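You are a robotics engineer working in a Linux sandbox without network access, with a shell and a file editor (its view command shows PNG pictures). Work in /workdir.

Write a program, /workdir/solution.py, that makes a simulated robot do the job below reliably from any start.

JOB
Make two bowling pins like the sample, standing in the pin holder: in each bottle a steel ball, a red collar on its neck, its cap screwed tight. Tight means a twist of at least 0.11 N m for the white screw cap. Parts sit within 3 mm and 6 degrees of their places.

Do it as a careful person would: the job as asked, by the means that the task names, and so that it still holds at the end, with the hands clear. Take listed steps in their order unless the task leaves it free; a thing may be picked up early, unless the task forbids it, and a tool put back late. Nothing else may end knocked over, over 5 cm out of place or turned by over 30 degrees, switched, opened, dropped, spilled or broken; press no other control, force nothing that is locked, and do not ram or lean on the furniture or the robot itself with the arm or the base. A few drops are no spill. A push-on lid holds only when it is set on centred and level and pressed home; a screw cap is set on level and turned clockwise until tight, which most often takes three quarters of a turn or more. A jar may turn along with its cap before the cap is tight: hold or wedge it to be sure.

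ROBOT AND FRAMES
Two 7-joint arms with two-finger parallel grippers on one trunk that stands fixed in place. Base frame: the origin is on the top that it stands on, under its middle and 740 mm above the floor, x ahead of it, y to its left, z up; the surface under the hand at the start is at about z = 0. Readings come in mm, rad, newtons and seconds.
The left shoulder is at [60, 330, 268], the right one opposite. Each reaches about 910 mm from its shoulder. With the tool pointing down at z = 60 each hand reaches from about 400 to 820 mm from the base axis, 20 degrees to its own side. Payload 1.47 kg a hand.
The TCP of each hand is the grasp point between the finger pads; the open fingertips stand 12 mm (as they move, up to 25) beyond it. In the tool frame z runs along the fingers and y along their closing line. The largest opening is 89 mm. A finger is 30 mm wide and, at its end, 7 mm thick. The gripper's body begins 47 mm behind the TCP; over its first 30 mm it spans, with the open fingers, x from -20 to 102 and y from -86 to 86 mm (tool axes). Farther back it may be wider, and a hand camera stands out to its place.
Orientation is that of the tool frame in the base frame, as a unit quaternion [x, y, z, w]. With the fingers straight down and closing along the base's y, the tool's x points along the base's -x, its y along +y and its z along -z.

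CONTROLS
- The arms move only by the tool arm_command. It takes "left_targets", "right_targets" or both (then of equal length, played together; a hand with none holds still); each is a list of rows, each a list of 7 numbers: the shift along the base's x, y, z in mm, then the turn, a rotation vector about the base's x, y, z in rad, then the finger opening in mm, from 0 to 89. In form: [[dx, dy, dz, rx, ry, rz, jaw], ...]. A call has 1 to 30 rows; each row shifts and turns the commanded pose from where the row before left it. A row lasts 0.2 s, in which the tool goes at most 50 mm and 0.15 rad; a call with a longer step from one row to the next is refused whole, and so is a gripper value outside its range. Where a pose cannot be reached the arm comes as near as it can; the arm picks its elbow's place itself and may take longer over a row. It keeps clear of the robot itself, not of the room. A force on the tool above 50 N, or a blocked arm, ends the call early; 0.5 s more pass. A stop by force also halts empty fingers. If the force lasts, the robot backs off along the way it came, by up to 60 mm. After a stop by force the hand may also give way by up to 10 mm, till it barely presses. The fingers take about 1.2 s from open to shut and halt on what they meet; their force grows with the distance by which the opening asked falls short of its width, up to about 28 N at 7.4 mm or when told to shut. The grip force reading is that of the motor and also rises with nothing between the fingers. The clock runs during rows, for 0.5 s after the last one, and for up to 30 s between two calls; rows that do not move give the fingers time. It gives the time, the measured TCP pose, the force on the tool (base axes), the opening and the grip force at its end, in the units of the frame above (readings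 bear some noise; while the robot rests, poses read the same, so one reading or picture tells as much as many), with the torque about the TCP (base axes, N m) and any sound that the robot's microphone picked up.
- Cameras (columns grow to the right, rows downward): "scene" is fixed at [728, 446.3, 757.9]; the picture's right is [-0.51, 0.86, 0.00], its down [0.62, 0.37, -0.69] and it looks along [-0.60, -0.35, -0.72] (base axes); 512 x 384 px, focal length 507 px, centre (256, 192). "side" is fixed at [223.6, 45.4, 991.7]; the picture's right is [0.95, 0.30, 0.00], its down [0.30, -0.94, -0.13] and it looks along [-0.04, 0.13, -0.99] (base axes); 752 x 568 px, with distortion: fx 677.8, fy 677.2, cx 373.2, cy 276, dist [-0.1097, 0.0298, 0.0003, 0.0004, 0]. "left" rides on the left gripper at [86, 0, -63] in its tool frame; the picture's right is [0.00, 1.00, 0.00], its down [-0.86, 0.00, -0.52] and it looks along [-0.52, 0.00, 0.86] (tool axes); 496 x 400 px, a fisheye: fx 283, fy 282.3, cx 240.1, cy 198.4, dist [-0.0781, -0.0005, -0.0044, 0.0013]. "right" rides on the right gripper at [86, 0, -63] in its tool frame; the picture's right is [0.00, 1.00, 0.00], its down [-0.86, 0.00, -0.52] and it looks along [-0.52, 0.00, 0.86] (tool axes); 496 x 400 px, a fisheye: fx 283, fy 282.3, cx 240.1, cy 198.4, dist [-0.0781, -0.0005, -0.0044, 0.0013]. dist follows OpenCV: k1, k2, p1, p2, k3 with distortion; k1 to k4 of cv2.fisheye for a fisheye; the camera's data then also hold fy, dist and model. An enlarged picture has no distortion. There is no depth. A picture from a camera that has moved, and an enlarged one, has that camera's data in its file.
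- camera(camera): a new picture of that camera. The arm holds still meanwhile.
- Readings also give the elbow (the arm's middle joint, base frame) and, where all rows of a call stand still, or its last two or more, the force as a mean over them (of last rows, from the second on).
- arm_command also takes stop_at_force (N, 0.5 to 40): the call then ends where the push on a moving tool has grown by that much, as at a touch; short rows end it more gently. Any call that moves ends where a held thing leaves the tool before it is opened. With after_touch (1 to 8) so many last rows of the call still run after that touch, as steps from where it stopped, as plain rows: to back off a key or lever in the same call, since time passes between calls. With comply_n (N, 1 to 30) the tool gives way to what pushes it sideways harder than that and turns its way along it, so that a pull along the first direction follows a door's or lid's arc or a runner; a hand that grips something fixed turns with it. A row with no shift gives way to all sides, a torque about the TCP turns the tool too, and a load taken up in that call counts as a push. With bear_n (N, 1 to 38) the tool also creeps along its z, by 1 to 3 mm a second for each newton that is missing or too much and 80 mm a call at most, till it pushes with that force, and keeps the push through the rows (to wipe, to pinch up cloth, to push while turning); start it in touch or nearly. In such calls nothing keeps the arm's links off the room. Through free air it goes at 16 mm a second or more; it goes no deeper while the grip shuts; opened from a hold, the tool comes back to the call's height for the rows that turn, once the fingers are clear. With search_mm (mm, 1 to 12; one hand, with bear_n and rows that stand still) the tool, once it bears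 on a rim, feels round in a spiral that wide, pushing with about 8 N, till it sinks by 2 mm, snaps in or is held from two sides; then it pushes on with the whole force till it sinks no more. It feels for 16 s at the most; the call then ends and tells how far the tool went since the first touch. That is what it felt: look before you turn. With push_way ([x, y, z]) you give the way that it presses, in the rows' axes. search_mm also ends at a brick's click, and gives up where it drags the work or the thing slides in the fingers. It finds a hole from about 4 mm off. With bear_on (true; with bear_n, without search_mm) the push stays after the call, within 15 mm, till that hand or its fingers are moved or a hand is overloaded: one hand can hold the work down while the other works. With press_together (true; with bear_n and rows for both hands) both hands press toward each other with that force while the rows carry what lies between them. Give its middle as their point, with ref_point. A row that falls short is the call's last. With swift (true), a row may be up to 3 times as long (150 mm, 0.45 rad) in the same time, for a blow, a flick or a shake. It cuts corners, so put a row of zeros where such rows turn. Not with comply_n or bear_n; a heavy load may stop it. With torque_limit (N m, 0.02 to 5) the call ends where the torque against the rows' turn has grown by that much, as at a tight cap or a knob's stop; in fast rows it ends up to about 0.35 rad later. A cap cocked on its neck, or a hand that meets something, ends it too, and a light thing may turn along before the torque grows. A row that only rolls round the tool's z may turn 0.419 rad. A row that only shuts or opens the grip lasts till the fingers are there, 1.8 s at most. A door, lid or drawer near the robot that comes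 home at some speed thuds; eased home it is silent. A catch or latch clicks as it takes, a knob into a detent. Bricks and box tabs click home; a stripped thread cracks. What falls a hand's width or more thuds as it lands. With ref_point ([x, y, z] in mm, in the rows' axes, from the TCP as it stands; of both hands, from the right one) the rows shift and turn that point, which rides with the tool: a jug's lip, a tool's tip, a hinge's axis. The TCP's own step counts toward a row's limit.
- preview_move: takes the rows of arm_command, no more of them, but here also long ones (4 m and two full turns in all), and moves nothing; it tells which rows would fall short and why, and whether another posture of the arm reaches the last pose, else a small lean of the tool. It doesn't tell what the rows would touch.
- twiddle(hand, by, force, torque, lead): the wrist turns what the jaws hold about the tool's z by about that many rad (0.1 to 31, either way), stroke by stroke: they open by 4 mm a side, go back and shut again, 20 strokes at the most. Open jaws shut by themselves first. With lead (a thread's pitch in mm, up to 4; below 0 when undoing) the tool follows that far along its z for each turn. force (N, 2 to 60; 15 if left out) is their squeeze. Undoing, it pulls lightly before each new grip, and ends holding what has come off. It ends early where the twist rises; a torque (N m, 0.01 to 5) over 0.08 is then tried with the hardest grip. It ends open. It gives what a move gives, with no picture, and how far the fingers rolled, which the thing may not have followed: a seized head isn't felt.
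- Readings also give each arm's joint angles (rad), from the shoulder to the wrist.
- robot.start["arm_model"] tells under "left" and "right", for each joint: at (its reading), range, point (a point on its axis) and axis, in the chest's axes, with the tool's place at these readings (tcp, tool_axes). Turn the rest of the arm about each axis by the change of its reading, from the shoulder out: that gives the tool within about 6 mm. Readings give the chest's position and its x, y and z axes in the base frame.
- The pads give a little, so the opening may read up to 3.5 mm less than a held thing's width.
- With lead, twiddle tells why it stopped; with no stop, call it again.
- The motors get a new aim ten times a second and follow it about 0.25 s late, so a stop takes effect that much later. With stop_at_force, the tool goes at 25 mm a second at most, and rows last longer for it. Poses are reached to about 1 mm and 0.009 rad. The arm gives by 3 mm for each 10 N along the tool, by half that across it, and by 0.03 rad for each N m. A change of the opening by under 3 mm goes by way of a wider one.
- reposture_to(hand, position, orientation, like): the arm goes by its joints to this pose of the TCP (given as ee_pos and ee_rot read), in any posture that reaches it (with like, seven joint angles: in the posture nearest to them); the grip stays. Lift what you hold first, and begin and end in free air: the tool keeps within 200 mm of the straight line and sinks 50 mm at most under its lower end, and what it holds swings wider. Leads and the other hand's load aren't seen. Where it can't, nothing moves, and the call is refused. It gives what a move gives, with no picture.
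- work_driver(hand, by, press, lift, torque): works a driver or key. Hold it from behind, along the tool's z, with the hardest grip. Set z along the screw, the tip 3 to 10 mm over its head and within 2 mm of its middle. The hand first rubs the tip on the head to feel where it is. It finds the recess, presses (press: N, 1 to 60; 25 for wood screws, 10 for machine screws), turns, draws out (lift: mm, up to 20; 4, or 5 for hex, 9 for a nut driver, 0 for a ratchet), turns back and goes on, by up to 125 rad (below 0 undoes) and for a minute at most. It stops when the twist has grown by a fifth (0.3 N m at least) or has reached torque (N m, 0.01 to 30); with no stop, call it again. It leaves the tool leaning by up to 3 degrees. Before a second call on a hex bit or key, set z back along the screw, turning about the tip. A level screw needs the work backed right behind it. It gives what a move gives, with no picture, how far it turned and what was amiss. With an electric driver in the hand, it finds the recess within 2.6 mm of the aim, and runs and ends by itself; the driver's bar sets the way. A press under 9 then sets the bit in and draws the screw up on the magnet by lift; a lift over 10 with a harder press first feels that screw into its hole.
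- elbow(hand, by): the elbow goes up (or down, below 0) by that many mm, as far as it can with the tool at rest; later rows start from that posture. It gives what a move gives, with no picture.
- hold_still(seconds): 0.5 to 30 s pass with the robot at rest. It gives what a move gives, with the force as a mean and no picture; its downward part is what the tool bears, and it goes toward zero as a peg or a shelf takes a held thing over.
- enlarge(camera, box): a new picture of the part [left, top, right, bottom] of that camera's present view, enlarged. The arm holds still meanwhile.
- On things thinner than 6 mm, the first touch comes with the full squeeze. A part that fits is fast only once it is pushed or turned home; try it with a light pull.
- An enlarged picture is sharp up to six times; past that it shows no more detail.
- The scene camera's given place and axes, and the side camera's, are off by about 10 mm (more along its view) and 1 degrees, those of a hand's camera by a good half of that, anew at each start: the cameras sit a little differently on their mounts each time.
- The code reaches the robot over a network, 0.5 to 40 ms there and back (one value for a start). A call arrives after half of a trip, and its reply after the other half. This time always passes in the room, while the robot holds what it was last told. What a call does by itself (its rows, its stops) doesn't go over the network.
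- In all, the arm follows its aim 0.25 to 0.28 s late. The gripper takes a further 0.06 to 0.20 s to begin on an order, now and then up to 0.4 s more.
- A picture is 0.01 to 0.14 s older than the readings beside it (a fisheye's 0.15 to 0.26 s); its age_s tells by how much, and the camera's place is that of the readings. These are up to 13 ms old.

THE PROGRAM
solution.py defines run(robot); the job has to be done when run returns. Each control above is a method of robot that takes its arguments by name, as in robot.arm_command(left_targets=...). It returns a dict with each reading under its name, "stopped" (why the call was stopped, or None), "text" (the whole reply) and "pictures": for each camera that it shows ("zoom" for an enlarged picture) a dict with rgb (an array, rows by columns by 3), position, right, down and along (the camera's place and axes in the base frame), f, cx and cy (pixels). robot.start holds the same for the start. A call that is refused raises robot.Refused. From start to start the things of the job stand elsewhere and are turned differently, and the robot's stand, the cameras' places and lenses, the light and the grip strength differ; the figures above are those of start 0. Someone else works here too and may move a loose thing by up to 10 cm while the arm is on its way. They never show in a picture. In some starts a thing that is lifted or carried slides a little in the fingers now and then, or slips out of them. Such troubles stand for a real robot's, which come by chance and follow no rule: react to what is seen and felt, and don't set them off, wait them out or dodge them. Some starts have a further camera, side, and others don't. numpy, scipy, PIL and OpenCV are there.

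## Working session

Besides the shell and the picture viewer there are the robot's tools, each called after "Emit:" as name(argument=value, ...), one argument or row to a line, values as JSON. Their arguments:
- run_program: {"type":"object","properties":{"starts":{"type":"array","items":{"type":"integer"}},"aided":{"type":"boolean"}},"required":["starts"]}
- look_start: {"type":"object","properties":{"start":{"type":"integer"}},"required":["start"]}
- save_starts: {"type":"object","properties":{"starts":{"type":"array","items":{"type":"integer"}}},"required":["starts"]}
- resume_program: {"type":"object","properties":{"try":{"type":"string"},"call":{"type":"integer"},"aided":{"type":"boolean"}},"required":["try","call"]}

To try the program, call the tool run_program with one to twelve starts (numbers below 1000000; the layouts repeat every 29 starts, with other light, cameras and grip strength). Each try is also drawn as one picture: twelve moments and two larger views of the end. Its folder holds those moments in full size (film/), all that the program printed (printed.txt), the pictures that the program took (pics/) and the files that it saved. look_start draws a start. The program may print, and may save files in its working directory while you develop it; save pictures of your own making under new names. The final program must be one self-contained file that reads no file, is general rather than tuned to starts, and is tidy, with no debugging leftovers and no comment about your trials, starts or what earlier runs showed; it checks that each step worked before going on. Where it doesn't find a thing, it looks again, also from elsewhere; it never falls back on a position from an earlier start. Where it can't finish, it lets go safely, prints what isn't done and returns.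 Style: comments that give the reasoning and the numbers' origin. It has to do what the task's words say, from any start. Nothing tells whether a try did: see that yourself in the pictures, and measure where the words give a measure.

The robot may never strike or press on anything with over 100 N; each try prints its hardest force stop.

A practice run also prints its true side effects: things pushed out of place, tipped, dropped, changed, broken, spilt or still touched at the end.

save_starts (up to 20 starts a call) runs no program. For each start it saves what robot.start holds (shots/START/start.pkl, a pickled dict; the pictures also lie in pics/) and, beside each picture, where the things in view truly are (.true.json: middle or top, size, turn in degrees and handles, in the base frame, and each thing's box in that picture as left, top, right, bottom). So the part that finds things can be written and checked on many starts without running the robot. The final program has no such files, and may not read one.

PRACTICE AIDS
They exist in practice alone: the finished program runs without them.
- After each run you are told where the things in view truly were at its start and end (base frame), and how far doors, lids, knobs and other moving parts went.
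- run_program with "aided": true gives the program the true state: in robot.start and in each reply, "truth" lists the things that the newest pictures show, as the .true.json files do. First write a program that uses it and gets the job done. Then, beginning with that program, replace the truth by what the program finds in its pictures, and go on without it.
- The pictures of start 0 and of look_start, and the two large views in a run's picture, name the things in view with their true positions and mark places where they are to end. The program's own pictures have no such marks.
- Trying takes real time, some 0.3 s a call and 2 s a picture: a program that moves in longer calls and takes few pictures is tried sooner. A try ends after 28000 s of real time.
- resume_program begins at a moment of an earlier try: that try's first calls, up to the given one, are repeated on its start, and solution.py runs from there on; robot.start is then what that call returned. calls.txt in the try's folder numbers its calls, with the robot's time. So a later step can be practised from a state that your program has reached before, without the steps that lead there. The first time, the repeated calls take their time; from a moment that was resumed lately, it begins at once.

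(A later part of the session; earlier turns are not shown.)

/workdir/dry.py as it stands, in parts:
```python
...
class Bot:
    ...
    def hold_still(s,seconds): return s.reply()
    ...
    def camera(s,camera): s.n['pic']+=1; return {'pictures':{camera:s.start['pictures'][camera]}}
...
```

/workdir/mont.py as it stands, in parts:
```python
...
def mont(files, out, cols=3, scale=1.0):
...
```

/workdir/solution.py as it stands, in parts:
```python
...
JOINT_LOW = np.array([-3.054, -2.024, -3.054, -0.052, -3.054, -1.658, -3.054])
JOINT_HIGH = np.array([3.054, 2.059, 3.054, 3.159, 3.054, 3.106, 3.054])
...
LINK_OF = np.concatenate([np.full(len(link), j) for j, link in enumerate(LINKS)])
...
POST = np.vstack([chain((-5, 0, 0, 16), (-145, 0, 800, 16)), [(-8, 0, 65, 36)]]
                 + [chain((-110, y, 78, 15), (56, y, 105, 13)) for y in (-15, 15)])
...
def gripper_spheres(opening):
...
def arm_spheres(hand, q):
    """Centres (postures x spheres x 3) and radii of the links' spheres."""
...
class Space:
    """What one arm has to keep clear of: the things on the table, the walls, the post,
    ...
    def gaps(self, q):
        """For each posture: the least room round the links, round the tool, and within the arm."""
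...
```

Emit:
resume_program(
  try="094_start174021",
  call=156,
  aided=true,
)

```text
start 174021: the program ran to its end; ended at 342 s after 55 calls; force stops 0; side effects: none; picture: runs/097_start174021/film.png
truly, at the start (base frame, mm): empty white bottle middle [486.0, 23.0, 19.0], turned 93.0 degrees; steel ball middle [179.0, 169.0, 8.0], turned -160.0 degrees; red collar middle [169.0, 301.0, 5.0], turned 8.0 degrees; empty white bottle middle [369.0, 187.0, 62.0], turned -90.0 degrees; steel ball middle [319.0, 408.0, 14.0], turned 31.0 degrees; red collar middle [201.0, 389.0, 9.0], turned 72.0 degrees; white screw cap middle [435.0, 150.0, 10.0], turned -154.0 degrees; white screw cap middle [370.0, 386.0, 16.0], turned -154.0 degrees; pin work board middle [310.0, 160.0, 73.0], turned 90.0 degrees; red t-shirt middle [348.0, 580.0, 22.0]; pin holder middle [270.0, 160.0, 15.0], turned 90.0 degrees; green long-sleeved shirt middle [319.0, -251.0, 26.0]; folded t-shirt middle [89.0, 550.0, 31.0], turned 91.0 degrees; folded t-shirt middle [90.0, 558.0, 10.0], turned 89.0 degrees
truly, at the end (base frame, mm): empty white bottle middle [270.0, 118.0, 68.0], turned -121.0 degrees; steel ball middle [270.0, 118.0, 24.0], turned -172.0 degrees; red collar middle [113.0, 347.0, 5.0], turned 7.0 degrees; empty white bottle middle [272.0, 203.0, 68.0], turned -90.0 degrees; red collar middle [201.0, 389.0, 9.0], turned 72.0 degrees; white screw cap middle [435.0, 150.0, 10.0], turned -154.0 degrees; white screw cap middle [370.0, 386.0, 16.0], turned -154.0 degrees; pin holder middle [270.0, 160.0, 15.0], turned 90.0 degrees; folded t-shirt middle [89.0, 550.0, 31.0], turned 91.0 degrees; folded t-shirt middle [90.0, 558.0, 10.0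], turned 89.0 degrees; pin work board middle [310.0, 160.0, 73.0], turned 90.0 degrees; red t-shirt middle [348.0, 580.0, 22.0]; green long-sleeved shirt middle [319.0, -251.0, 26.0]
0.65 -0.4 1 92.0 the robot's body
0.65 -0.4 -1 92.0 the robot's body
0.65 0 1 89.0 the robot's body
0.65 0 -1 90.5 the robot's body
0.65 0.4 1 92.0 the robot's body
0.65 0.4 -1 92.0 the robot's body
0.8 -0.4 1 89.0 the robot's body
0.8 -0.4 -1 89.0 the robot's body
0.8 0 1 87.5 the robot's body
0.8 0 -1 87.5 the robot's body
0.8 0.4 1 89.0 the robot's body
0.8 0.4 -1 89.0 the robot's body
0.92 -0.4 1 87.5 the robot's body
0.92 -0.4 -1 87.5 the robot's body
0.92 0 1 -
0.92 0 -1 -
0.92 0.4 1 -
0.92 0.4 -1 -
```

```bash
cd /workdir && cp solution.py exp_draw.py && cp solution_094.py solution.py && tail -9 runs/097*/log.txt | cut -c1-230
```

```text
  43  307 #30       rep l 0  [185.0, 388.6, 107.9] F [-0.6, -0.1, 0.2] Tz -0.01 0.0 w 0.0 q7 1.672  
  45  311 #31       rep l 0  [205.7, 353.4, 101.2] F [0.7, 0.2, -0.1] Tz -0.01 0.0 w 0.0 q7 -1.642  
  47  316 #32       rep l 0  [206.1, 353.9, 100.8] F [0.9, -0.2, -0.3] Tz 0.02 -0.02 w 0.0 q7 1.492  
  48  320 #33       rep l 0  [203.9, 376.0, 100.4] F [-0.7, 0.0, 0.2] Tz 0.02 -0.01 w 0.0 q7 -1.569  
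  50  324 #34       rep l 0  [203.4, 376.0, 100.6] F [-0.2, -0.2, 0.0] Tz 0.0 0.01 w 0.0 q7 1.564  
  52  328 #35       rep l 0  [192.8, 394.8, 100.3] F [-0.1, -0.1, 1.2] Tz -0.04 0.02 w 0.0 q7 -1.491  
  54  333 #36       rep l 0  [192.6, 395.3, 100.2] F [-0.6, 0.5, 0.3] Tz -0.01 0.0 w 0.0 q7 1.642  
  56  337 #37       rep l 0  [212.8, 353.7, 93.5] F [-0.5, 1.1, -0.2] Tz -0.02 0.01 w 0.0 q7 -1.621  
  58  342 #38       rep l 0  [212.6, 353.5, 93.0] F [-0.2, 1.0, -0.7] Tz 0.03 -0.01 w 0.0 q7 1.515  
```

```bash
cd /workdir && grep -E "camera|enlarge" runs/094_start174014/calls.txt | tail -20 | tr '\n' ';'; python3 - <<'E'
import glob,cv2,mont
fs=sorted(glob.glob('runs/094_start174014/pics/*zoom.png'))[-9:]; ims=[]
for f in fs:
    im=cv2.resize(cv2.imread(f),(250,250)); cv2.putText(im,f[-12:-9],(3,16),0,0.6,(0,255,0),2); ims.append(im)
mont.mont(ims,'v/m.png',5)
E
```

```text
218 317.7 s enlarge;222 324.9 s enlarge;230 337.1 s enlarge;268 410.6 s enlarge;272 414.7 s enlarge;283 430.3 s enlarge;323 507.5 s enlarge;327 516.2 s camera;329 518.0 s camera;331 521.5 s camera;333 524.3 s camera;335 530.9 s camera;338 536.1 s camera;340 538.4 s camera;342 542.2 s camera;344 544.1 s camera;346 546.1 s camera;350 561.7 s enlarge;357 572.9 s enlarge;374 597.4 s enlarge;
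```

View /workdir/v/m.png

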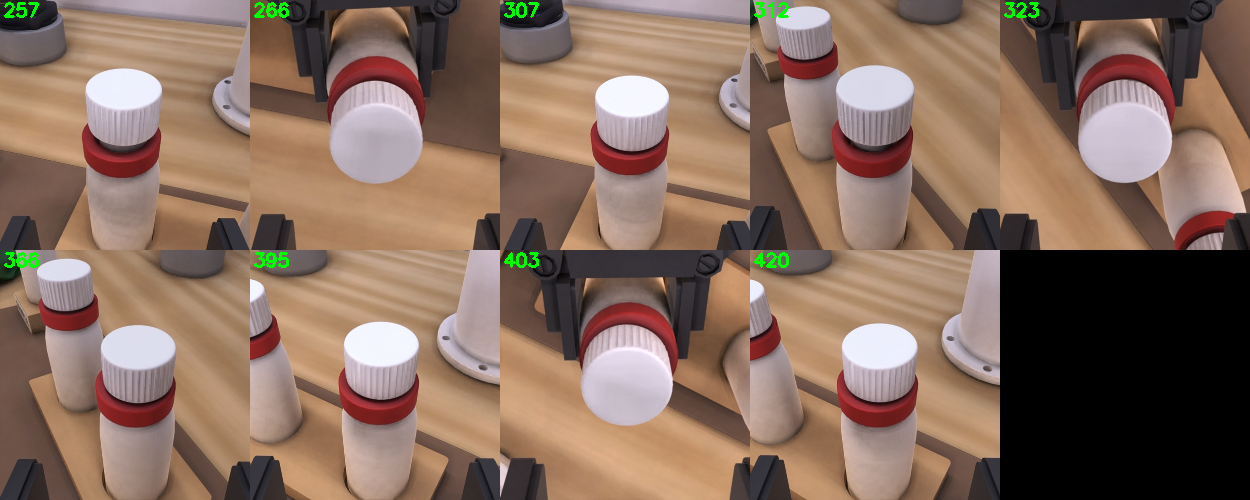

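```bash
cd /workdir && cmp solution.py solution_094.py && echo same
```

```text
same
```

Emit:
run_program(
  starts=[203000,203001,203002,203003,203004,203008,203010,203011,203012,203016,203018,203024],
)

```text
start 203000: the program ran to its end; ended at 529 s after 343 calls; force stops 0; side effects: none; picture: runs/098_start203000/film.png
truly, at the start (base frame, mm): empty white bottle middle [165.0, 276.0, 56.0], turned 17.0 degrees; steel ball middle [282.0, 435.0, 8.0], turned 57.0 degrees; red collar middle [421.0, 133.0, 9.0], turned -120.0 degrees; empty white bottle middle [149.0, 149.0, 56.0], turned 64.0 degrees; steel ball middle [317.0, 404.0, 14.0], turned -59.0 degrees; red collar middle [400.0, 259.0, 11.0], turned 12.0 degrees; white screw cap middle [298.0, 42.0, 16.0], turned -175.0 degrees; white screw cap middle [348.0, -55.0, 16.0], turned -147.0 degrees; red t-shirt middle [348.0, 580.0, 22.0]; pin work board middle [310.0, 160.0, 73.0], turned 90.0 degrees; pin holder middle [270.0, 160.0, 15.0], turned 90.0 degrees; folded t-shirt middle [89.0, 550.0, 31.0], turned 91.0 degrees; folded t-shirt middle [89.0, 558.0, 10.0], turned 89.0 degrees; green long-sleeved shirt middle [319.0, -251.0, 26.0]
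truly, at the end (base frame, mm): empty white bottle middle [269.0, 206.0, 68.0], turned 10.0 degrees; steel ball middle [269.0, 206.0, 24.0], turned 17.0 degrees; red collar middle [271.0, 119.0, 101.0], turned -139.0 degrees; empty white bottle middle [271.0, 118.0, 68.0], turned 58.0 degrees; steel ball middle [271.0, 118.0, 24.0], turned -120.0 degrees; red collar middle [270.0, 207.0, 101.0], turned 20.0 degrees; white screw cap middle [269.0, 206.0, 118.0], turned 28.0 degrees; white screw cap middle [271.0, 118.0, 118.0], turned 51.0 degrees; red t-shirt middle [348.0, 580.0, 22.0]; green long-sleeved shirt middle [319.0, -251.0, 26.0]; folded t-shirt middle [89.0, 550.0, 31.0], turned 91.0 degrees; folded t-shirt middle [89.0, 558.0, 10.0], turned 89.0 degrees
Both pins are made.

start 203001: the program ran to its end; ended at 518 s after 326 calls; force stops 0; side effects: none; picture: runs/098_start203001/film.png
truly, at the start (base frame, mm): empty white bottle middle [167.0, 115.0, 56.0], turned -161.0 degrees; steel ball middle [390.0, 22.0, 14.0], turned -156.0 degrees; red collar middle [453.0, 98.0, 5.0], turned -51.0 degrees; empty white bottle middle [461.0, 233.0, 56.0], turned 148.0 degrees; steel ball middle [171.0, -7.0, 8.0], turned -75.0 degrees; red collar middle [359.0, 171.0, 11.0], turned -148.0 degrees; white screw cap middle [206.0, 297.0, 15.0], turned -84.0 degrees; white screw cap middle [408.0, 352.0, 16.0], turned -45.0 degrees; red t-shirt middle [348.0, 580.0, 22.0]; pin work board middle [310.0, 160.0, 73.0], turned 90.0 degrees; pin holder middle [270.0, 160.0, 15.0], turned 90.0 degrees; green long-sleeved shirt middle [319.0, -251.0, 26.0]; folded t-shirt middle [89.0, 550.0, 31.0], turned 91.0 degrees; folded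 t-shirt middle [90.0, 558.0, 10.0], turned 89.0 degrees
truly, at the end (base frame, mm): empty white bottle middle [272.0, 118.0, 68.0], turned -159.0 degrees; steel ball middle [269.0, 204.0, 24.0], turned 72.0 degrees; red collar middle [272.0, 118.0, 101.0], turned -50.0 degrees; empty white bottle middle [269.0, 204.0, 68.0], turned 173.0 degrees; steel ball middle [272.0, 118.0, 24.0], turned 13.0 degrees; red collar middle [268.0, 204.0, 101.0], turned -140.0 degrees; white screw cap middle [272.0, 118.0, 118.0], turned 164.0 degrees; white screw cap middle [269.0, 204.0, 118.0], turned 117.0 degrees; red t-shirt middle [348.0, 580.0, 22.0]; green long-sleeved shirt middle [319.0, -251.0, 26.0]; folded t-shirt middle [89.0, 550.0, 31.0], turned 91.0 degrees; folded t-shirt middle [90.0, 558.0, 10.0], turned 89.0 degrees
Both pins are made.

start 203002: the program ran to its end; ended at 519 s after 331 calls; force stops 0; side effects: none; picture: runs/098_start203002/film.png
truly, at the start (base frame, mm): empty white bottle middle [454.0, 65.0, 56.0], turned -126.0 degrees; steel ball middle [340.0, 349.0, 14.0], turned 63.0 degrees; red collar middle [454.0, 195.0, 5.0], turned 43.0 degrees; empty white bottle middle [479.0, 144.0, 19.0], turned 88.0 degrees; steel ball middle [271.0, 504.0, 8.0], turned -69.0 degrees; red collar middle [453.0, 315.0, 5.0], turned 167.0 degrees; white screw cap middle [168.0, -16.0, 10.0], turned 125.0 degrees; white screw cap middle [313.0, -28.0, 16.0], turned -54.0 degrees; red t-shirt middle [348.0, 580.0, 22.0]; pin work board middle [310.0, 160.0, 73.0], turned 90.0 degrees; pin holder middle [270.0, 160.0, 15.0], turned 90.0 degrees; green long-sleeved shirt middle [319.0, -251.0, 26.0]; folded t-shirt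 middle [89.0, 550.0, 31.0], turned 91.0 degrees; folded t-shirt middle [90.0, 558.0, 10.0], turned 89.0 degrees
truly, at the end (base frame, mm): empty white bottle middle [270.0, 116.0, 68.0], turned -80.0 degrees; steel ball middle [270.0, 116.0, 24.0], turned 8.0 degrees; red collar middle [271.0, 117.0, 101.0], turned 5.0 degrees; empty white bottle middle [269.0, 203.0, 68.0], turned -54.0 degrees; steel ball middle [269.0, 203.0, 24.0], turned -61.0 degrees; red collar middle [269.0, 202.0, 101.0], turned 131.0 degrees; white screw cap middle [269.0, 203.0, 118.0], turned -34.0 degrees; white screw cap middle [270.0, 116.0, 118.0], turned 174.0 degrees; red t-shirt middle [348.0, 580.0, 22.0]; green long-sleeved shirt middle [319.0, -251.0, 26.0]; folded t-shirt middle [89.0, 550.0, 31.0], turned 91.0 degrees; folded t-shirt middle [90.0, 558.0, 10.0], turned 89.0 degrees
Both pins are made.

start 203003: the program ran to its end; ended at 586 s after 368 calls; force stops 0; side effects: none; picture: runs/098_start203003/film.png
truly, at the start (base frame, mm): empty white bottle middle [403.0, 145.0, 56.0], turned -33.0 degrees; steel ball middle [275.0, 322.0, 24.0], turned 157.0 degrees; red collar middle [265.0, 310.0, 11.0], turned 90.0 degrees; empty white bottle middle [416.0, 240.0, 56.0], turned -29.0 degrees; steel ball middle [319.0, 102.0, 14.0], turned 108.0 degrees; red collar middle [363.0, 328.0, 10.0], turned 77.0 degrees; white screw cap middle [325.0, 10.0, 16.0], turned -15.0 degrees; white screw cap middle [96.0, 141.0, 10.0], turned 164.0 degrees; red t-shirt middle [298.0, 530.0, 22.0]; pin work board middle [260.0, 110.0, 73.0], turned 90.0 degrees; pin holder middle [220.0, 110.0, 15.0], turned 90.0 degrees; green long-sleeved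 shirt middle [269.0, -301.0, 26.0]
truly, at the end (base frame, mm): empty white bottle middle [219.0, 68.0, 68.0], turned -51.0 degrees; steel ball middle [220.0, 153.0, 24.0], turned 171.0 degrees; red collar middle [219.0, 68.0, 101.0], turned 91.0 degrees; empty white bottle middle [220.0, 153.0, 68.0], turned -68.0 degrees; steel ball middle [219.0, 68.0, 24.0], turned -16.0 degrees; red collar middle [219.0, 154.0, 101.0], turned 97.0 degrees; white screw cap middle [219.0, 68.0, 118.0], turned 179.0 degrees; white screw cap middle [220.0, 153.0, 118.0], turned -66.0 degrees; red t-shirt middle [298.0, 530.0, 22.0]; green long-sleeved shirt middle [269.0, -301.0, 26.0]
Setback: the right hand did not get hold of the cap
Both pins are made.

start 203004: the program ran to its end; ended at 683 s after 420 calls; force stops 0; side effects: none; picture: runs/098_start203004/film.png
truly, at the start (base frame, mm): empty white bottle middle [457.0, 204.0, 56.0], turned 149.0 degrees; steel ball middle [201.0, 239.0, 8.0], turned 22.0 degrees; red collar middle [120.0, 233.0, 5.0], turned 141.0 degrees; empty white bottle middle [403.0, -5.0, 62.0], turned 33.0 degrees; steel ball middle [181.0, 121.0, 8.0], turned 163.0 degrees; red collar middle [390.0, 385.0, 11.0], turned 20.0 degrees; white screw cap middle [307.0, -56.0, 16.0], turned -141.0 degrees; white screw cap middle [282.0, 420.0, 13.0], turned -163.0 degrees; pin work board middle [310.0, 160.0, 73.0], turned 90.0 degrees; red t-shirt middle [348.0, 580.0, 22.0]; pin holder middle [270.0, 160.0, 15.0], turned 90.0 degrees; folded t-shirt middle [89.0, 550.0, 31.0], turned 91.0 degrees; green long-sleeved shirt middle [319.0, -251.0, 26.0]; folded t-shirt middle [90.0, 558.0, 10.0], turned 89.0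 degrees
truly, at the end (base frame, mm): empty white bottle middle [270.0, 204.0, 68.0], turned 172.0 degrees; steel ball middle [270.0, 204.0, 24.0], turned 38.0 degrees; red collar middle [271.0, 118.0, 101.0], turned -149.0 degrees; empty white bottle middle [271.0, 117.0, 68.0], turned 84.0 degrees; steel ball middle [271.0, 117.0, 24.0], turned 134.0 degrees; red collar middle [271.0, 204.0, 101.0], turned -29.0 degrees; white screw cap middle [271.0, 117.0, 118.0], turned 106.0 degrees; white screw cap middle [270.0, 204.0, 118.0], turned -45.0 degrees; red t-shirt middle [348.0, 580.0, 22.0]; green long-sleeved shirt middle [319.0, -251.0, 26.0]; folded t-shirt middle [89.0, 550.0, 31.0], turned 91.0 degrees; folded t-shirt middle [90.0, 558.0, 10.0], turned 89.0 degrees
Setback: the cap would not go into its place
Both pins are made.

start 203008: the program ran to its end; ended at 516 s after 330 calls; force stops 0; side effects: none; picture: runs/098_start203008/film.png
truly, at the start (base frame, mm): empty white bottle middle [471.0, 98.0, 19.0], turned 97.0 degrees; steel ball middle [147.0, 167.0, 8.0], turned -159.0 degrees; red collar middle [447.0, 133.0, 5.0], turned 109.0 degrees; empty white bottle middle [324.0, -22.0, 62.0], turned -174.0 degrees; steel ball middle [296.0, 378.0, 14.0], turned 177.0 degrees; red collar middle [400.0, 262.0, 11.0], turned 152.0 degrees; white screw cap middle [289.0, 429.0, 10.0], turned 113.0 degrees; white screw cap middle [132.0, 191.0, 10.0], turned -112.0 degrees; pin work board middle [310.0, 160.0, 73.0], turned 90.0 degrees; red t-shirt middle [348.0, 580.0, 22.0]; pin holder middle [270.0, 160.0, 15.0], turned 90.0 degrees; green long-sleeved shirt middle [319.0, -251.0, 26.0]
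truly, at the end (base frame, mm): empty white bottle middle [272.0, 203.0, 68.0], turned -52.0 degrees; steel ball middle [274.0, 117.0, 24.0], turned 95.0 degrees; red collar middle [274.0, 117.0, 101.0], turned 107.0 degrees; empty white bottle middle [274.0, 117.0, 68.0], turned -141.0 degrees; steel ball middle [272.0, 203.0, 24.0], turned 167.0 degrees; red collar middle [272.0, 204.0, 101.0], turned 160.0 degrees; white screw cap middle [272.0, 203.0, 118.0], turned -99.0 degrees; white screw cap middle [274.0, 117.0, 118.0], turned 51.0 degrees; red t-shirt middle [348.0, 580.0, 22.0]; green long-sleeved shirt middle [319.0, -251.0, 26.0]; folded t-shirt middle [89.0, 550.0, 31.0], turned 91.0 degrees; folded t-shirt middle [90.0, 558.0, 10.0], turned 89.0 degrees
Both pins are made.

start 203010: the program ran to its end; ended at 517 s after 325 calls; force stops 0; side effects: none; picture: runs/098_start203010/film.png
truly, at the start (base frame, mm): empty white bottle middle [363.0, 123.0, 62.0], turned -108.0 degrees; steel ball middle [287.0, 403.0, 14.0], turned -167.0 degrees; red collar middle [466.0, 296.0, 5.0], turned -169.0 degrees; empty white bottle middle [431.0, 53.0, 56.0], turned 81.0 degrees; steel ball middle [349.0, 284.0, 26.0], turned -65.0 degrees; red collar middle [139.0, 135.0, 5.0], turned -175.0 degrees; white screw cap middle [229.0, 371.0, 16.0], turned 18.0 degrees; white screw cap middle [414.0, 192.0, 15.0], turned 70.0 degrees; red t-shirt middle [348.0, 580.0, 22.0]; pin work board middle [310.0, 160.0, 73.0], turned 90.0 degrees; pin holder middle [270.0, 160.0, 15.0], turned 90.0 degrees; green long-sleeved shirt middle [319.0, -251.0, 26.0]; folded t-shirt middle [89.0, 550.0, 31.0], turned 91.0 degrees; folded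 t-shirt middle [89.0, 558.0, 10.0], turned 89.0 degrees
truly, at the end (base frame, mm): empty white bottle middle [272.0, 204.0, 68.0], turned -77.0 degrees; steel ball middle [272.0, 204.0, 24.0], turned 171.0 degrees; red collar middle [272.0, 204.0, 101.0], turned 167.0 degrees; empty white bottle middle [271.0, 118.0, 68.0], turned 61.0 degrees; steel ball middle [271.0, 118.0, 24.0], turned -91.0 degrees; red collar middle [272.0, 117.0, 101.0], turned -168.0 degrees; white screw cap middle [272.0, 204.0, 118.0], turned -156.0 degrees; white screw cap middle [271.0, 118.0, 118.0], turned -16.0 degrees; red t-shirt middle [348.0, 580.0, 22.0]; green long-sleeved shirt middle [319.0, -251.0, 26.0]; folded t-shirt middle [89.0, 550.0, 31.0], turned 91.0 degrees; folded t-shirt middle [89.0, 558.0, 10.0], turned 89.0 degrees
Both pins are made.

start 203011: the program ran to its end; ended at 574 s after 349 calls; force stops 0; side effects: none; picture: runs/098_start203011/film.png
truly, at the start (base frame, mm): empty white bottle middle [297.0, 453.0, 62.0], turned -17.0 degrees; steel ball middle [152.0, 372.0, 8.0], turned 150.0 degrees; red collar middle [343.0, 231.0, 11.0], turned 118.0 degrees; empty white bottle middle [407.0, 147.0, 56.0], turned -24.0 degrees; steel ball middle [112.0, 215.0, 8.0], turned -26.0 degrees; red collar middle [386.0, 412.0, 5.0], turned 20.0 degrees; white screw cap middle [372.0, 56.0, 13.0], turned -56.0 degrees; white screw cap middle [421.0, 319.0, 10.0], turned -44.0 degrees; pin work board middle [260.0, 260.0, 73.0], turned 90.0 degrees; green long-sleeved shirt middle [269.0, -151.0, 26.0]; red t-shirt middle [298.0, 680.0, 22.0]; pin holder middle [220.0, 260.0, 15.0], turned 90.0 degrees
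truly, at the end (base frame, mm): empty white bottle middle [220.0, 304.0, 68.0], turned -76.0 degrees; steel ball middle [220.0, 304.0, 24.0], turned -125.0 degrees; red collar middle [221.0, 217.0, 101.0], turned 156.0 degrees; empty white bottle middle [221.0, 217.0, 68.0], turned 24.0 degrees; steel ball middle [221.0, 217.0, 24.0], turned -16.0 degrees; red collar middle [220.0, 304.0, 101.0], turned -99.0 degrees; white screw cap middle [221.0, 217.0, 118.0], turned 159.0 degrees; white screw cap middle [220.0, 304.0, 118.0], turned 50.0 degrees; red t-shirt middle [298.0, 680.0, 22.0]; green long-sleeved shirt middle [269.0, -151.0, 26.0]
Both pins are made.

start 203012: the program ran to its end; ended at 652 s after 389 calls; force stops 0; side effects: none; picture: runs/098_start203012/film.png
truly, at the start (base frame, mm): empty white bottle middle [117.0, 112.0, 56.0], turned -165.0 degrees; steel ball middle [225.0, 475.0, 14.0], turned 85.0 degrees; red collar middle [31.0, 464.0, 5.0], turned -146.0 degrees; empty white bottle middle [84.0, 216.0, 56.0], turned -154.0 degrees; steel ball middle [258.0, 584.0, 8.0], turned 2.0 degrees; red collar middle [113.0, 407.0, 5.0], turned -95.0 degrees; white screw cap middle [379.0, 388.0, 10.0], turned 10.0 degrees; white screw cap middle [326.0, 239.0, 16.0], turned 13.0 degrees; folded t-shirt middle [39.0, 700.0, 31.0], turned 91.0 degrees; folded t-shirt middle [39.0, 708.0, 10.0], turned 89.0 degrees; green long-sleeved shirt middle [269.0, -101.0, 26.0]; red t-shirt middle [298.0, 730.0, 22.0]; pin work board middle [260.0, 310.0, 73.0], turned 90.0 degrees; pin holder middle [220.0, 310.0, 15.0], turned 90.0 degrees
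truly, at the end (base frame, mm): empty white bottle middle [222.0, 266.0, 68.0], turned -169.0 degrees; steel ball middle [222.0, 266.0, 24.0], turned 62.0 degrees; red collar middle [223.0, 352.0, 101.0], turned -140.0 degrees; empty white bottle middle [222.0, 352.0, 68.0], turned -161.0 degrees; steel ball middle [222.0, 352.0, 24.0], turned -91.0 degrees; red collar middle [222.0, 265.0, 101.0], turned -118.0 degrees; white screw cap middle [222.0, 352.0, 118.0], turned 151.0 degrees; white screw cap middle [222.0, 266.0, 118.0], turned -150.0 degrees; red t-shirt middle [298.0, 730.0, 22.0]; green long-sleeved shirt middle [269.0, -101.0, 26.0]
Setback: the left hand was stopped: stopped in row 4 (left hand): the arm was blocked; the commanded pose is now the measured one
Both pins are made.

start 203016: the program ran to its end; ended at 517 s after 321 calls; force stops 0; side effects: none; picture: runs/098_start203016/film.png
truly, at the start (base frame, mm): empty white bottle middle [404.0, 86.0, 62.0], turned 154.0 degrees; steel ball middle [408.0, 297.0, 14.0], turned -27.0 degrees; red collar middle [377.0, 206.0, 11.0], turned 5.0 degrees; empty white bottle middle [466.0, 263.0, 56.0], turned 118.0 degrees; steel ball middle [455.0, 149.0, 8.0], turned -122.0 degrees; red collar middle [204.0, 331.0, 10.0], turned -82.0 degrees; white screw cap middle [408.0, 382.0, 16.0], turned 48.0 degrees; white screw cap middle [303.0, 68.0, 16.0], turned -28.0 degrees; red t-shirt middle [348.0, 630.0, 22.0]; pin work board middle [310.0, 210.0, 73.0], turned 90.0 degrees; green long-sleeved shirt middle [319.0, -201.0, 26.0]; pin holder middle [270.0, 210.0, 15.0], turned 90.0 degrees; folded t-shirt middle [89.0, 600.0, 31.0], turned 91.0 degrees;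 folded t-shirt middle [90.0, 608.0, 10.0], turned 89.0 degrees
truly, at the end (base frame, mm): empty white bottle middle [272.0, 167.0, 68.0], turned 166.0 degrees; steel ball middle [269.0, 254.0, 24.0], turned -79.0 degrees; red collar middle [272.0, 167.0, 101.0], turned -20.0 degrees; empty white bottle middle [269.0, 254.0, 68.0], turned 114.0 degrees; steel ball middle [272.0, 167.0, 24.0], turned 39.0 degrees; red collar middle [269.0, 254.0, 101.0], turned -80.0 degrees; white screw cap middle [269.0, 254.0, 118.0], turned 165.0 degrees; white screw cap middle [272.0, 167.0, 118.0], turned -172.0 degrees; red t-shirt middle [348.0, 630.0, 22.0]; green long-sleeved shirt middle [319.0, -201.0, 26.0]; folded t-shirt middle [89.0, 600.0, 31.0], turned 91.0 degrees; folded t-shirt middle [90.0, 608.0, 10.0], turned 89.0 degrees
Both pins are made.

start 203018: the program ran to its end; ended at 524 s after 338 calls; force stops 0; side effects: none; picture: runs/098_start203018/film.png
truly, at the start (base frame, mm): empty white bottle middle [354.0, -48.0, 62.0], turned -18.0 degrees; steel ball middle [408.0, 234.0, 14.0], turned 167.0 degrees; red collar middle [155.0, 265.0, 5.0], turned 79.0 degrees; empty white bottle middle [376.0, 337.0, 62.0], turned 131.0 degrees; steel ball middle [175.0, 78.0, 8.0], turned -137.0 degrees; red collar middle [465.0, 246.0, 5.0], turned 52.0 degrees; white screw cap middle [449.0, 102.0, 10.0], turned -90.0 degrees; white screw cap middle [220.0, 279.0, 16.0], turned 1.0 degrees; red t-shirt middle [348.0, 580.0, 22.0]; pin work board middle [310.0, 160.0, 73.0], turned 90.0 degrees; green long-sleeved shirt middle [319.0, -251.0, 26.0]; pin holder middle [270.0, 160.0, 15.0], turned 90.0 degrees; folded t-shirt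 middle [89.0, 550.0, 31.0], turned 91.0 degrees; folded t-shirt middle [89.0, 558.0, 10.0], turned 89.0 degrees
truly, at the end (base frame, mm): empty white bottle middle [272.0, 118.0, 68.0], turned 22.0 degrees; steel ball middle [269.0, 204.0, 24.0], turned 141.0 degrees; red collar middle [269.0, 204.0, 101.0], turned 67.0 degrees; empty white bottle middle [269.0, 204.0, 68.0], turned 123.0 degrees; steel ball middle [272.0, 118.0, 24.0], turned -93.0 degrees; red collar middle [272.0, 118.0, 101.0], turned 15.0 degrees; white screw cap middle [272.0, 118.0, 118.0], turned 96.0 degrees; white screw cap middle [269.0, 204.0, 118.0], turned -176.0 degrees; red t-shirt middle [348.0, 580.0, 22.0]; green long-sleeved shirt middle [319.0, -251.0, 26.0]; folded t-shirt middle [89.0, 550.0, 31.0], turned 91.0 degrees; folded t-shirt middle [89.0, 558.0, 10.0], turned 89.0 degrees
Both pins are made.

start 203024: the program ran to its end; ended at 530 s after 335 calls; force stops 0; side effects: none; picture: runs/098_start203024/film.png
truly, at the start (base frame, mm): empty white bottle middle [402.0, 82.0, 56.0], turned 87.0 degrees; steel ball middle [383.0, 199.0, 8.0], turned -100.0 degrees; red collar middle [202.0, 313.0, 11.0], turned 125.0 degrees; empty white bottle middle [287.0, -117.0, 62.0], turned -44.0 degrees; steel ball middle [312.0, 236.0, 26.0], turned -56.0 degrees; red collar middle [359.0, 308.0, 11.0], turned 144.0 degrees; white screw cap middle [97.0, 207.0, 10.0], turned 149.0 degrees; white screw cap middle [148.0, 9.0, 13.0], turned 17.0 degrees; red t-shirt middle [298.0, 530.0, 22.0]; pin work board middle [260.0, 110.0, 73.0], turned 90.0 degrees; pin holder middle [220.0, 110.0, 15.0], turned 90.0 degrees
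truly, at the end (base frame, mm): empty white bottle middle [222.0, 152.0, 68.0], turned 66.0 degrees; steel ball middle [223.0, 67.0, 24.0], turned -98.0 degrees; red collar middle [223.0, 152.0, 101.0], turned -155.0 degrees; empty white bottle middle [223.0, 67.0, 68.0], turned -33.0 degrees; steel ball middle [222.0, 152.0, 24.0], turned -136.0 degrees; red collar middle [223.0, 67.0, 101.0], turned 144.0 degrees; white screw cap middle [222.0, 152.0, 118.0], turned -10.0 degrees; white screw cap middle [223.0, 67.0, 118.0], turned 114.0 degrees; red t-shirt middle [298.0, 530.0, 22.0]; green long-sleeved shirt middle [269.0, -301.0, 26.0]
Both pins are made.
```

```bash
cd /workdir && awk '{printf "%s%s ", $1, substr($4,1,1)}' runs/098_start203012/calls.txt | sed -E 's/[0-9]+a /./g' | cut -c1-1100; echo; grep -l "was blocked" runs/0[5-9]*/log.txt runs/0[5-9]*/printed.txt | head; grep -h -B1 "was blocked" runs/0[5-9]*/log.txt | cut -c1-170 | head -8
```

```text
1r 2r 3r 4c 5r 6c 7r 8c 9r 10c 11r 12c 13r 14r 15c 16r 17c 18r 19c 20r 21r 22c 23r 24c 25r .27r 28r 29c 30p ......37r 38e ..........49e .51r 52r 53c 54p ......61r 62r 63e .........73e 74r .76r 77c 78e 79p ......86r 87e .........97r 98e .100r 101c 102e 103p ......110r 111e .........121r 122e .124r 125c 126p ......133r 134r 135e ............148e .150r 151r 152c 153p .....159r 160r 161r 162e ..165r 166r 167r 168r ......175r 176r 177c 178r 179c 180r 181c 182r 183c 184r 185c 186r 187r 188c 189r 190c 191r 192c 193r 194c 195r 196c .198r 199c 200p ......207r 208e ............221e 222r 223r .225r 226c 227p .....233r 234r 235e ..........246e 247r .249r 250c 251p .......259r 260r 261e ...........273e 274r 275r .277r 278e .....284r 285r 286e ...................................322r 323r ...327e 328r .330r 331e ........340r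 341r 342e ..............................373r 374r ..........385e .387r 

runs/098_start203012/printed.txt
```

```bash
cd /workdir && cp solution_094.py solution.py && cat >> solution.py <<'E'


def run(robot):
    s=robot.start
    print(s['stopped'],[(k[5:],s[k]) for k in s if k.startswith('left_')])
    q=np.array(s['left_joint angles']); print(JOINT_LOW,JOINT_HIGH, Space('left',gripper_spheres(37),[],np.zeros((0,4)),(-170,1010)).gaps(q))
    c,r=arm_spheres('left',q); print((c[0][:,0]-r)[LINK_OF>0].min(), (cdist(c[0],POST[:,:3])-r[:,None]-POST[:,3]).min())
    print(robot.hold_still(seconds=1)['left_mean force'])
    cv2.imwrite('both.png',np.hstack([cv2.resize(np.array(robot.camera(camera=c)['pictures'][c]['rgb'],np.uint8),(480,370)) for c in ('scene','left')])[...,::-1])
E
```

```text
(no output)
```

Emit:
resume_program(
  try="098_start203012",
  call=163,
)

```text
start 203012: the program ran to its end; ended at 241 s after 3 calls; force stops 0; side effects: pin collar1 is still touched; picture: runs/099_start203012/film.png
truly, at the start (base frame, mm): empty white bottle middle [117.0, 112.0, 56.0], turned -165.0 degrees; steel ball middle [225.0, 475.0, 14.0], turned 85.0 degrees; red collar middle [31.0, 464.0, 5.0], turned -146.0 degrees; empty white bottle middle [84.0, 216.0, 56.0], turned -154.0 degrees; steel ball middle [258.0, 584.0, 8.0], turned 2.0 degrees; red collar middle [113.0, 407.0, 5.0], turned -95.0 degrees; white screw cap middle [379.0, 388.0, 10.0], turned 10.0 degrees; white screw cap middle [326.0, 239.0, 16.0], turned 13.0 degrees; folded t-shirt middle [39.0, 700.0, 31.0], turned 91.0 degrees; folded t-shirt middle [39.0, 708.0, 10.0], turned 89.0 degrees; green long-sleeved shirt middle [269.0, -101.0, 26.0]; red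 t-shirt middle [298.0, 730.0, 22.0]; pin work board middle [260.0, 310.0, 73.0], turned 90.0 degrees; pin holder middle [220.0, 310.0, 15.0], turned 90.0 degrees
truly, at the end (base frame, mm): empty white bottle middle [221.0, 267.0, 68.0], turned -169.0 degrees; steel ball middle [221.0, 267.0, 24.0], turned 62.0 degrees; red collar middle [221.0, 354.0, 146.0], turned -121.0 degrees; empty white bottle middle [220.0, 353.0, 68.0], turned -161.0 degrees; steel ball middle [220.0, 353.0, 24.0], turned -86.0 degrees; red collar middle [221.0, 266.0, 101.0], turned -118.0 degrees; white screw cap middle [379.0, 388.0, 10.0], turned 10.0 degrees; white screw cap middle [327.0, 239.0, 16.0], turned 13.0 degrees; pin holder middle [221.0, 310.0, 15.0], turned 90.0 degrees; pin work board middle [261.0, 310.0, 73.0], turned 90.0 degrees; red t-shirt middle [298.0, 730.0, 22.0]; folded t-shirt middle [39.0, 700.0, 31.0], turned 91.0 degrees; folded t-shirt middle [39.0, 708.0, 10.0], turned 89.0 degrees; green long-sleeved shirt middle [269.0, -101.0, 26.0]
stopped in row 4 (left hand): the arm was blocked; the commanded pose is now the measured one [('ee_pos', [219.0, 350.6, 170.1]), ('ee_rot', [-0.495, 0.858, -0.071, -0.118]), ('force', [-0.2, 0.0, 0.1]), ('ft_torque', [-0.01, -0.01, 0.02]), ('gripper_width', 35.3), ('gripper_force', 27.6), ('joint angles', [1.312, 1.826, -2.281, 2.765, 0.82, 2.302, 2.588]), ('elbow', [173.4, 57.7, 228.8])]
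[-3.054 -2.024 -3.054 -0.052 -3.054 -1.658 -3.054] [3.054 2.059 3.054 3.159 3.054 3.106 3.054] [[ 83.96508678 143.36491394  44.07679387]]
-44.7637712064766 83.96507968978341
[-0.05, 0.04, -0.12]
```

```bash
cd /workdir && cp solution_094.py solution.py && cp runs/099*/both.png v/m.png
```

```text
(no output)
```

View /workdir/v/m.png

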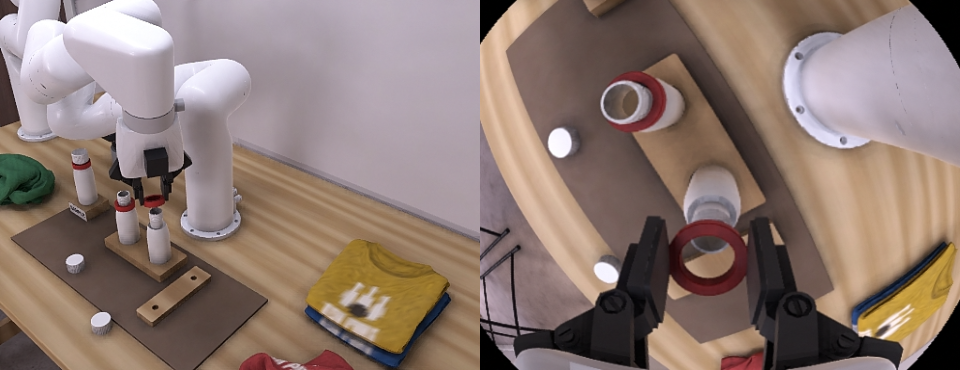

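```bash
cd /workdir && cmp solution.py solution_094.py && echo "identical to tested version" && python3 -m py_compile solution.py && wc -l solution.py && grep -nE "open\(|pickle|truth|\.json|imwrite|np\.save|np\.load" solution.py; grep -nE "^(import|from) " solution.py; sed -n 1,40p solution.py
```

```text
identical to tested version
1966 solution.py
8:import heapq
9:import itertools
10:import time
11:from dataclasses import dataclass
13:import cv2
14:import numpy as np
15:from scipy import ndimage
16:from scipy.linalg import block_diag
17:from scipy.spatial.distance import cdist
18:from scipy.spatial.transform import Rotation
"""Make two bowling pins: bottle into the holder, ball in, collar on, cap screwed tight.

The hand cameras survey the table and are calibrated from those same pictures. Each part
is measured again from close by just before it is taken, and once more in the fingers.
The holder does not grip a bottle, so one hand holds it while the other tightens the cap.
Lengths are in mm, angles in rad, and all places are in the base frame.
"""
import heapq
import itertools
import time
from dataclasses import dataclass

import cv2
import numpy as np
from scipy import ndimage
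from scipy.linalg import block_diag
from scipy.spatial.distance import cdist
from scipy.spatial.transform import Rotation

HANDS = ('left', 'right')
OTHER = {'left': 'right', 'right': 'left'}
UP = np.array([0.0, 0.0, 1.0])


class Setback(Exception):
    """A step did not work; the job looks at the table again and tries anew."""


def unit(v):
    return v / (np.linalg.norm(v, axis=-1, keepdims=True) + 1e-12)


def flat_gap(a, b):
    """Horizontal distance between two places."""
    return float(np.hypot(a[0] - b[0], a[1] - b[1]))


def rot_z(a):
    c, s, o = np.cos(a), np.sin(a), np.zeros(np.shape(a))
    return np.stack([c, -s, o, s, c, o, o, o, o + 1], -1).reshape(np.shape(a) + (3, 3))
```

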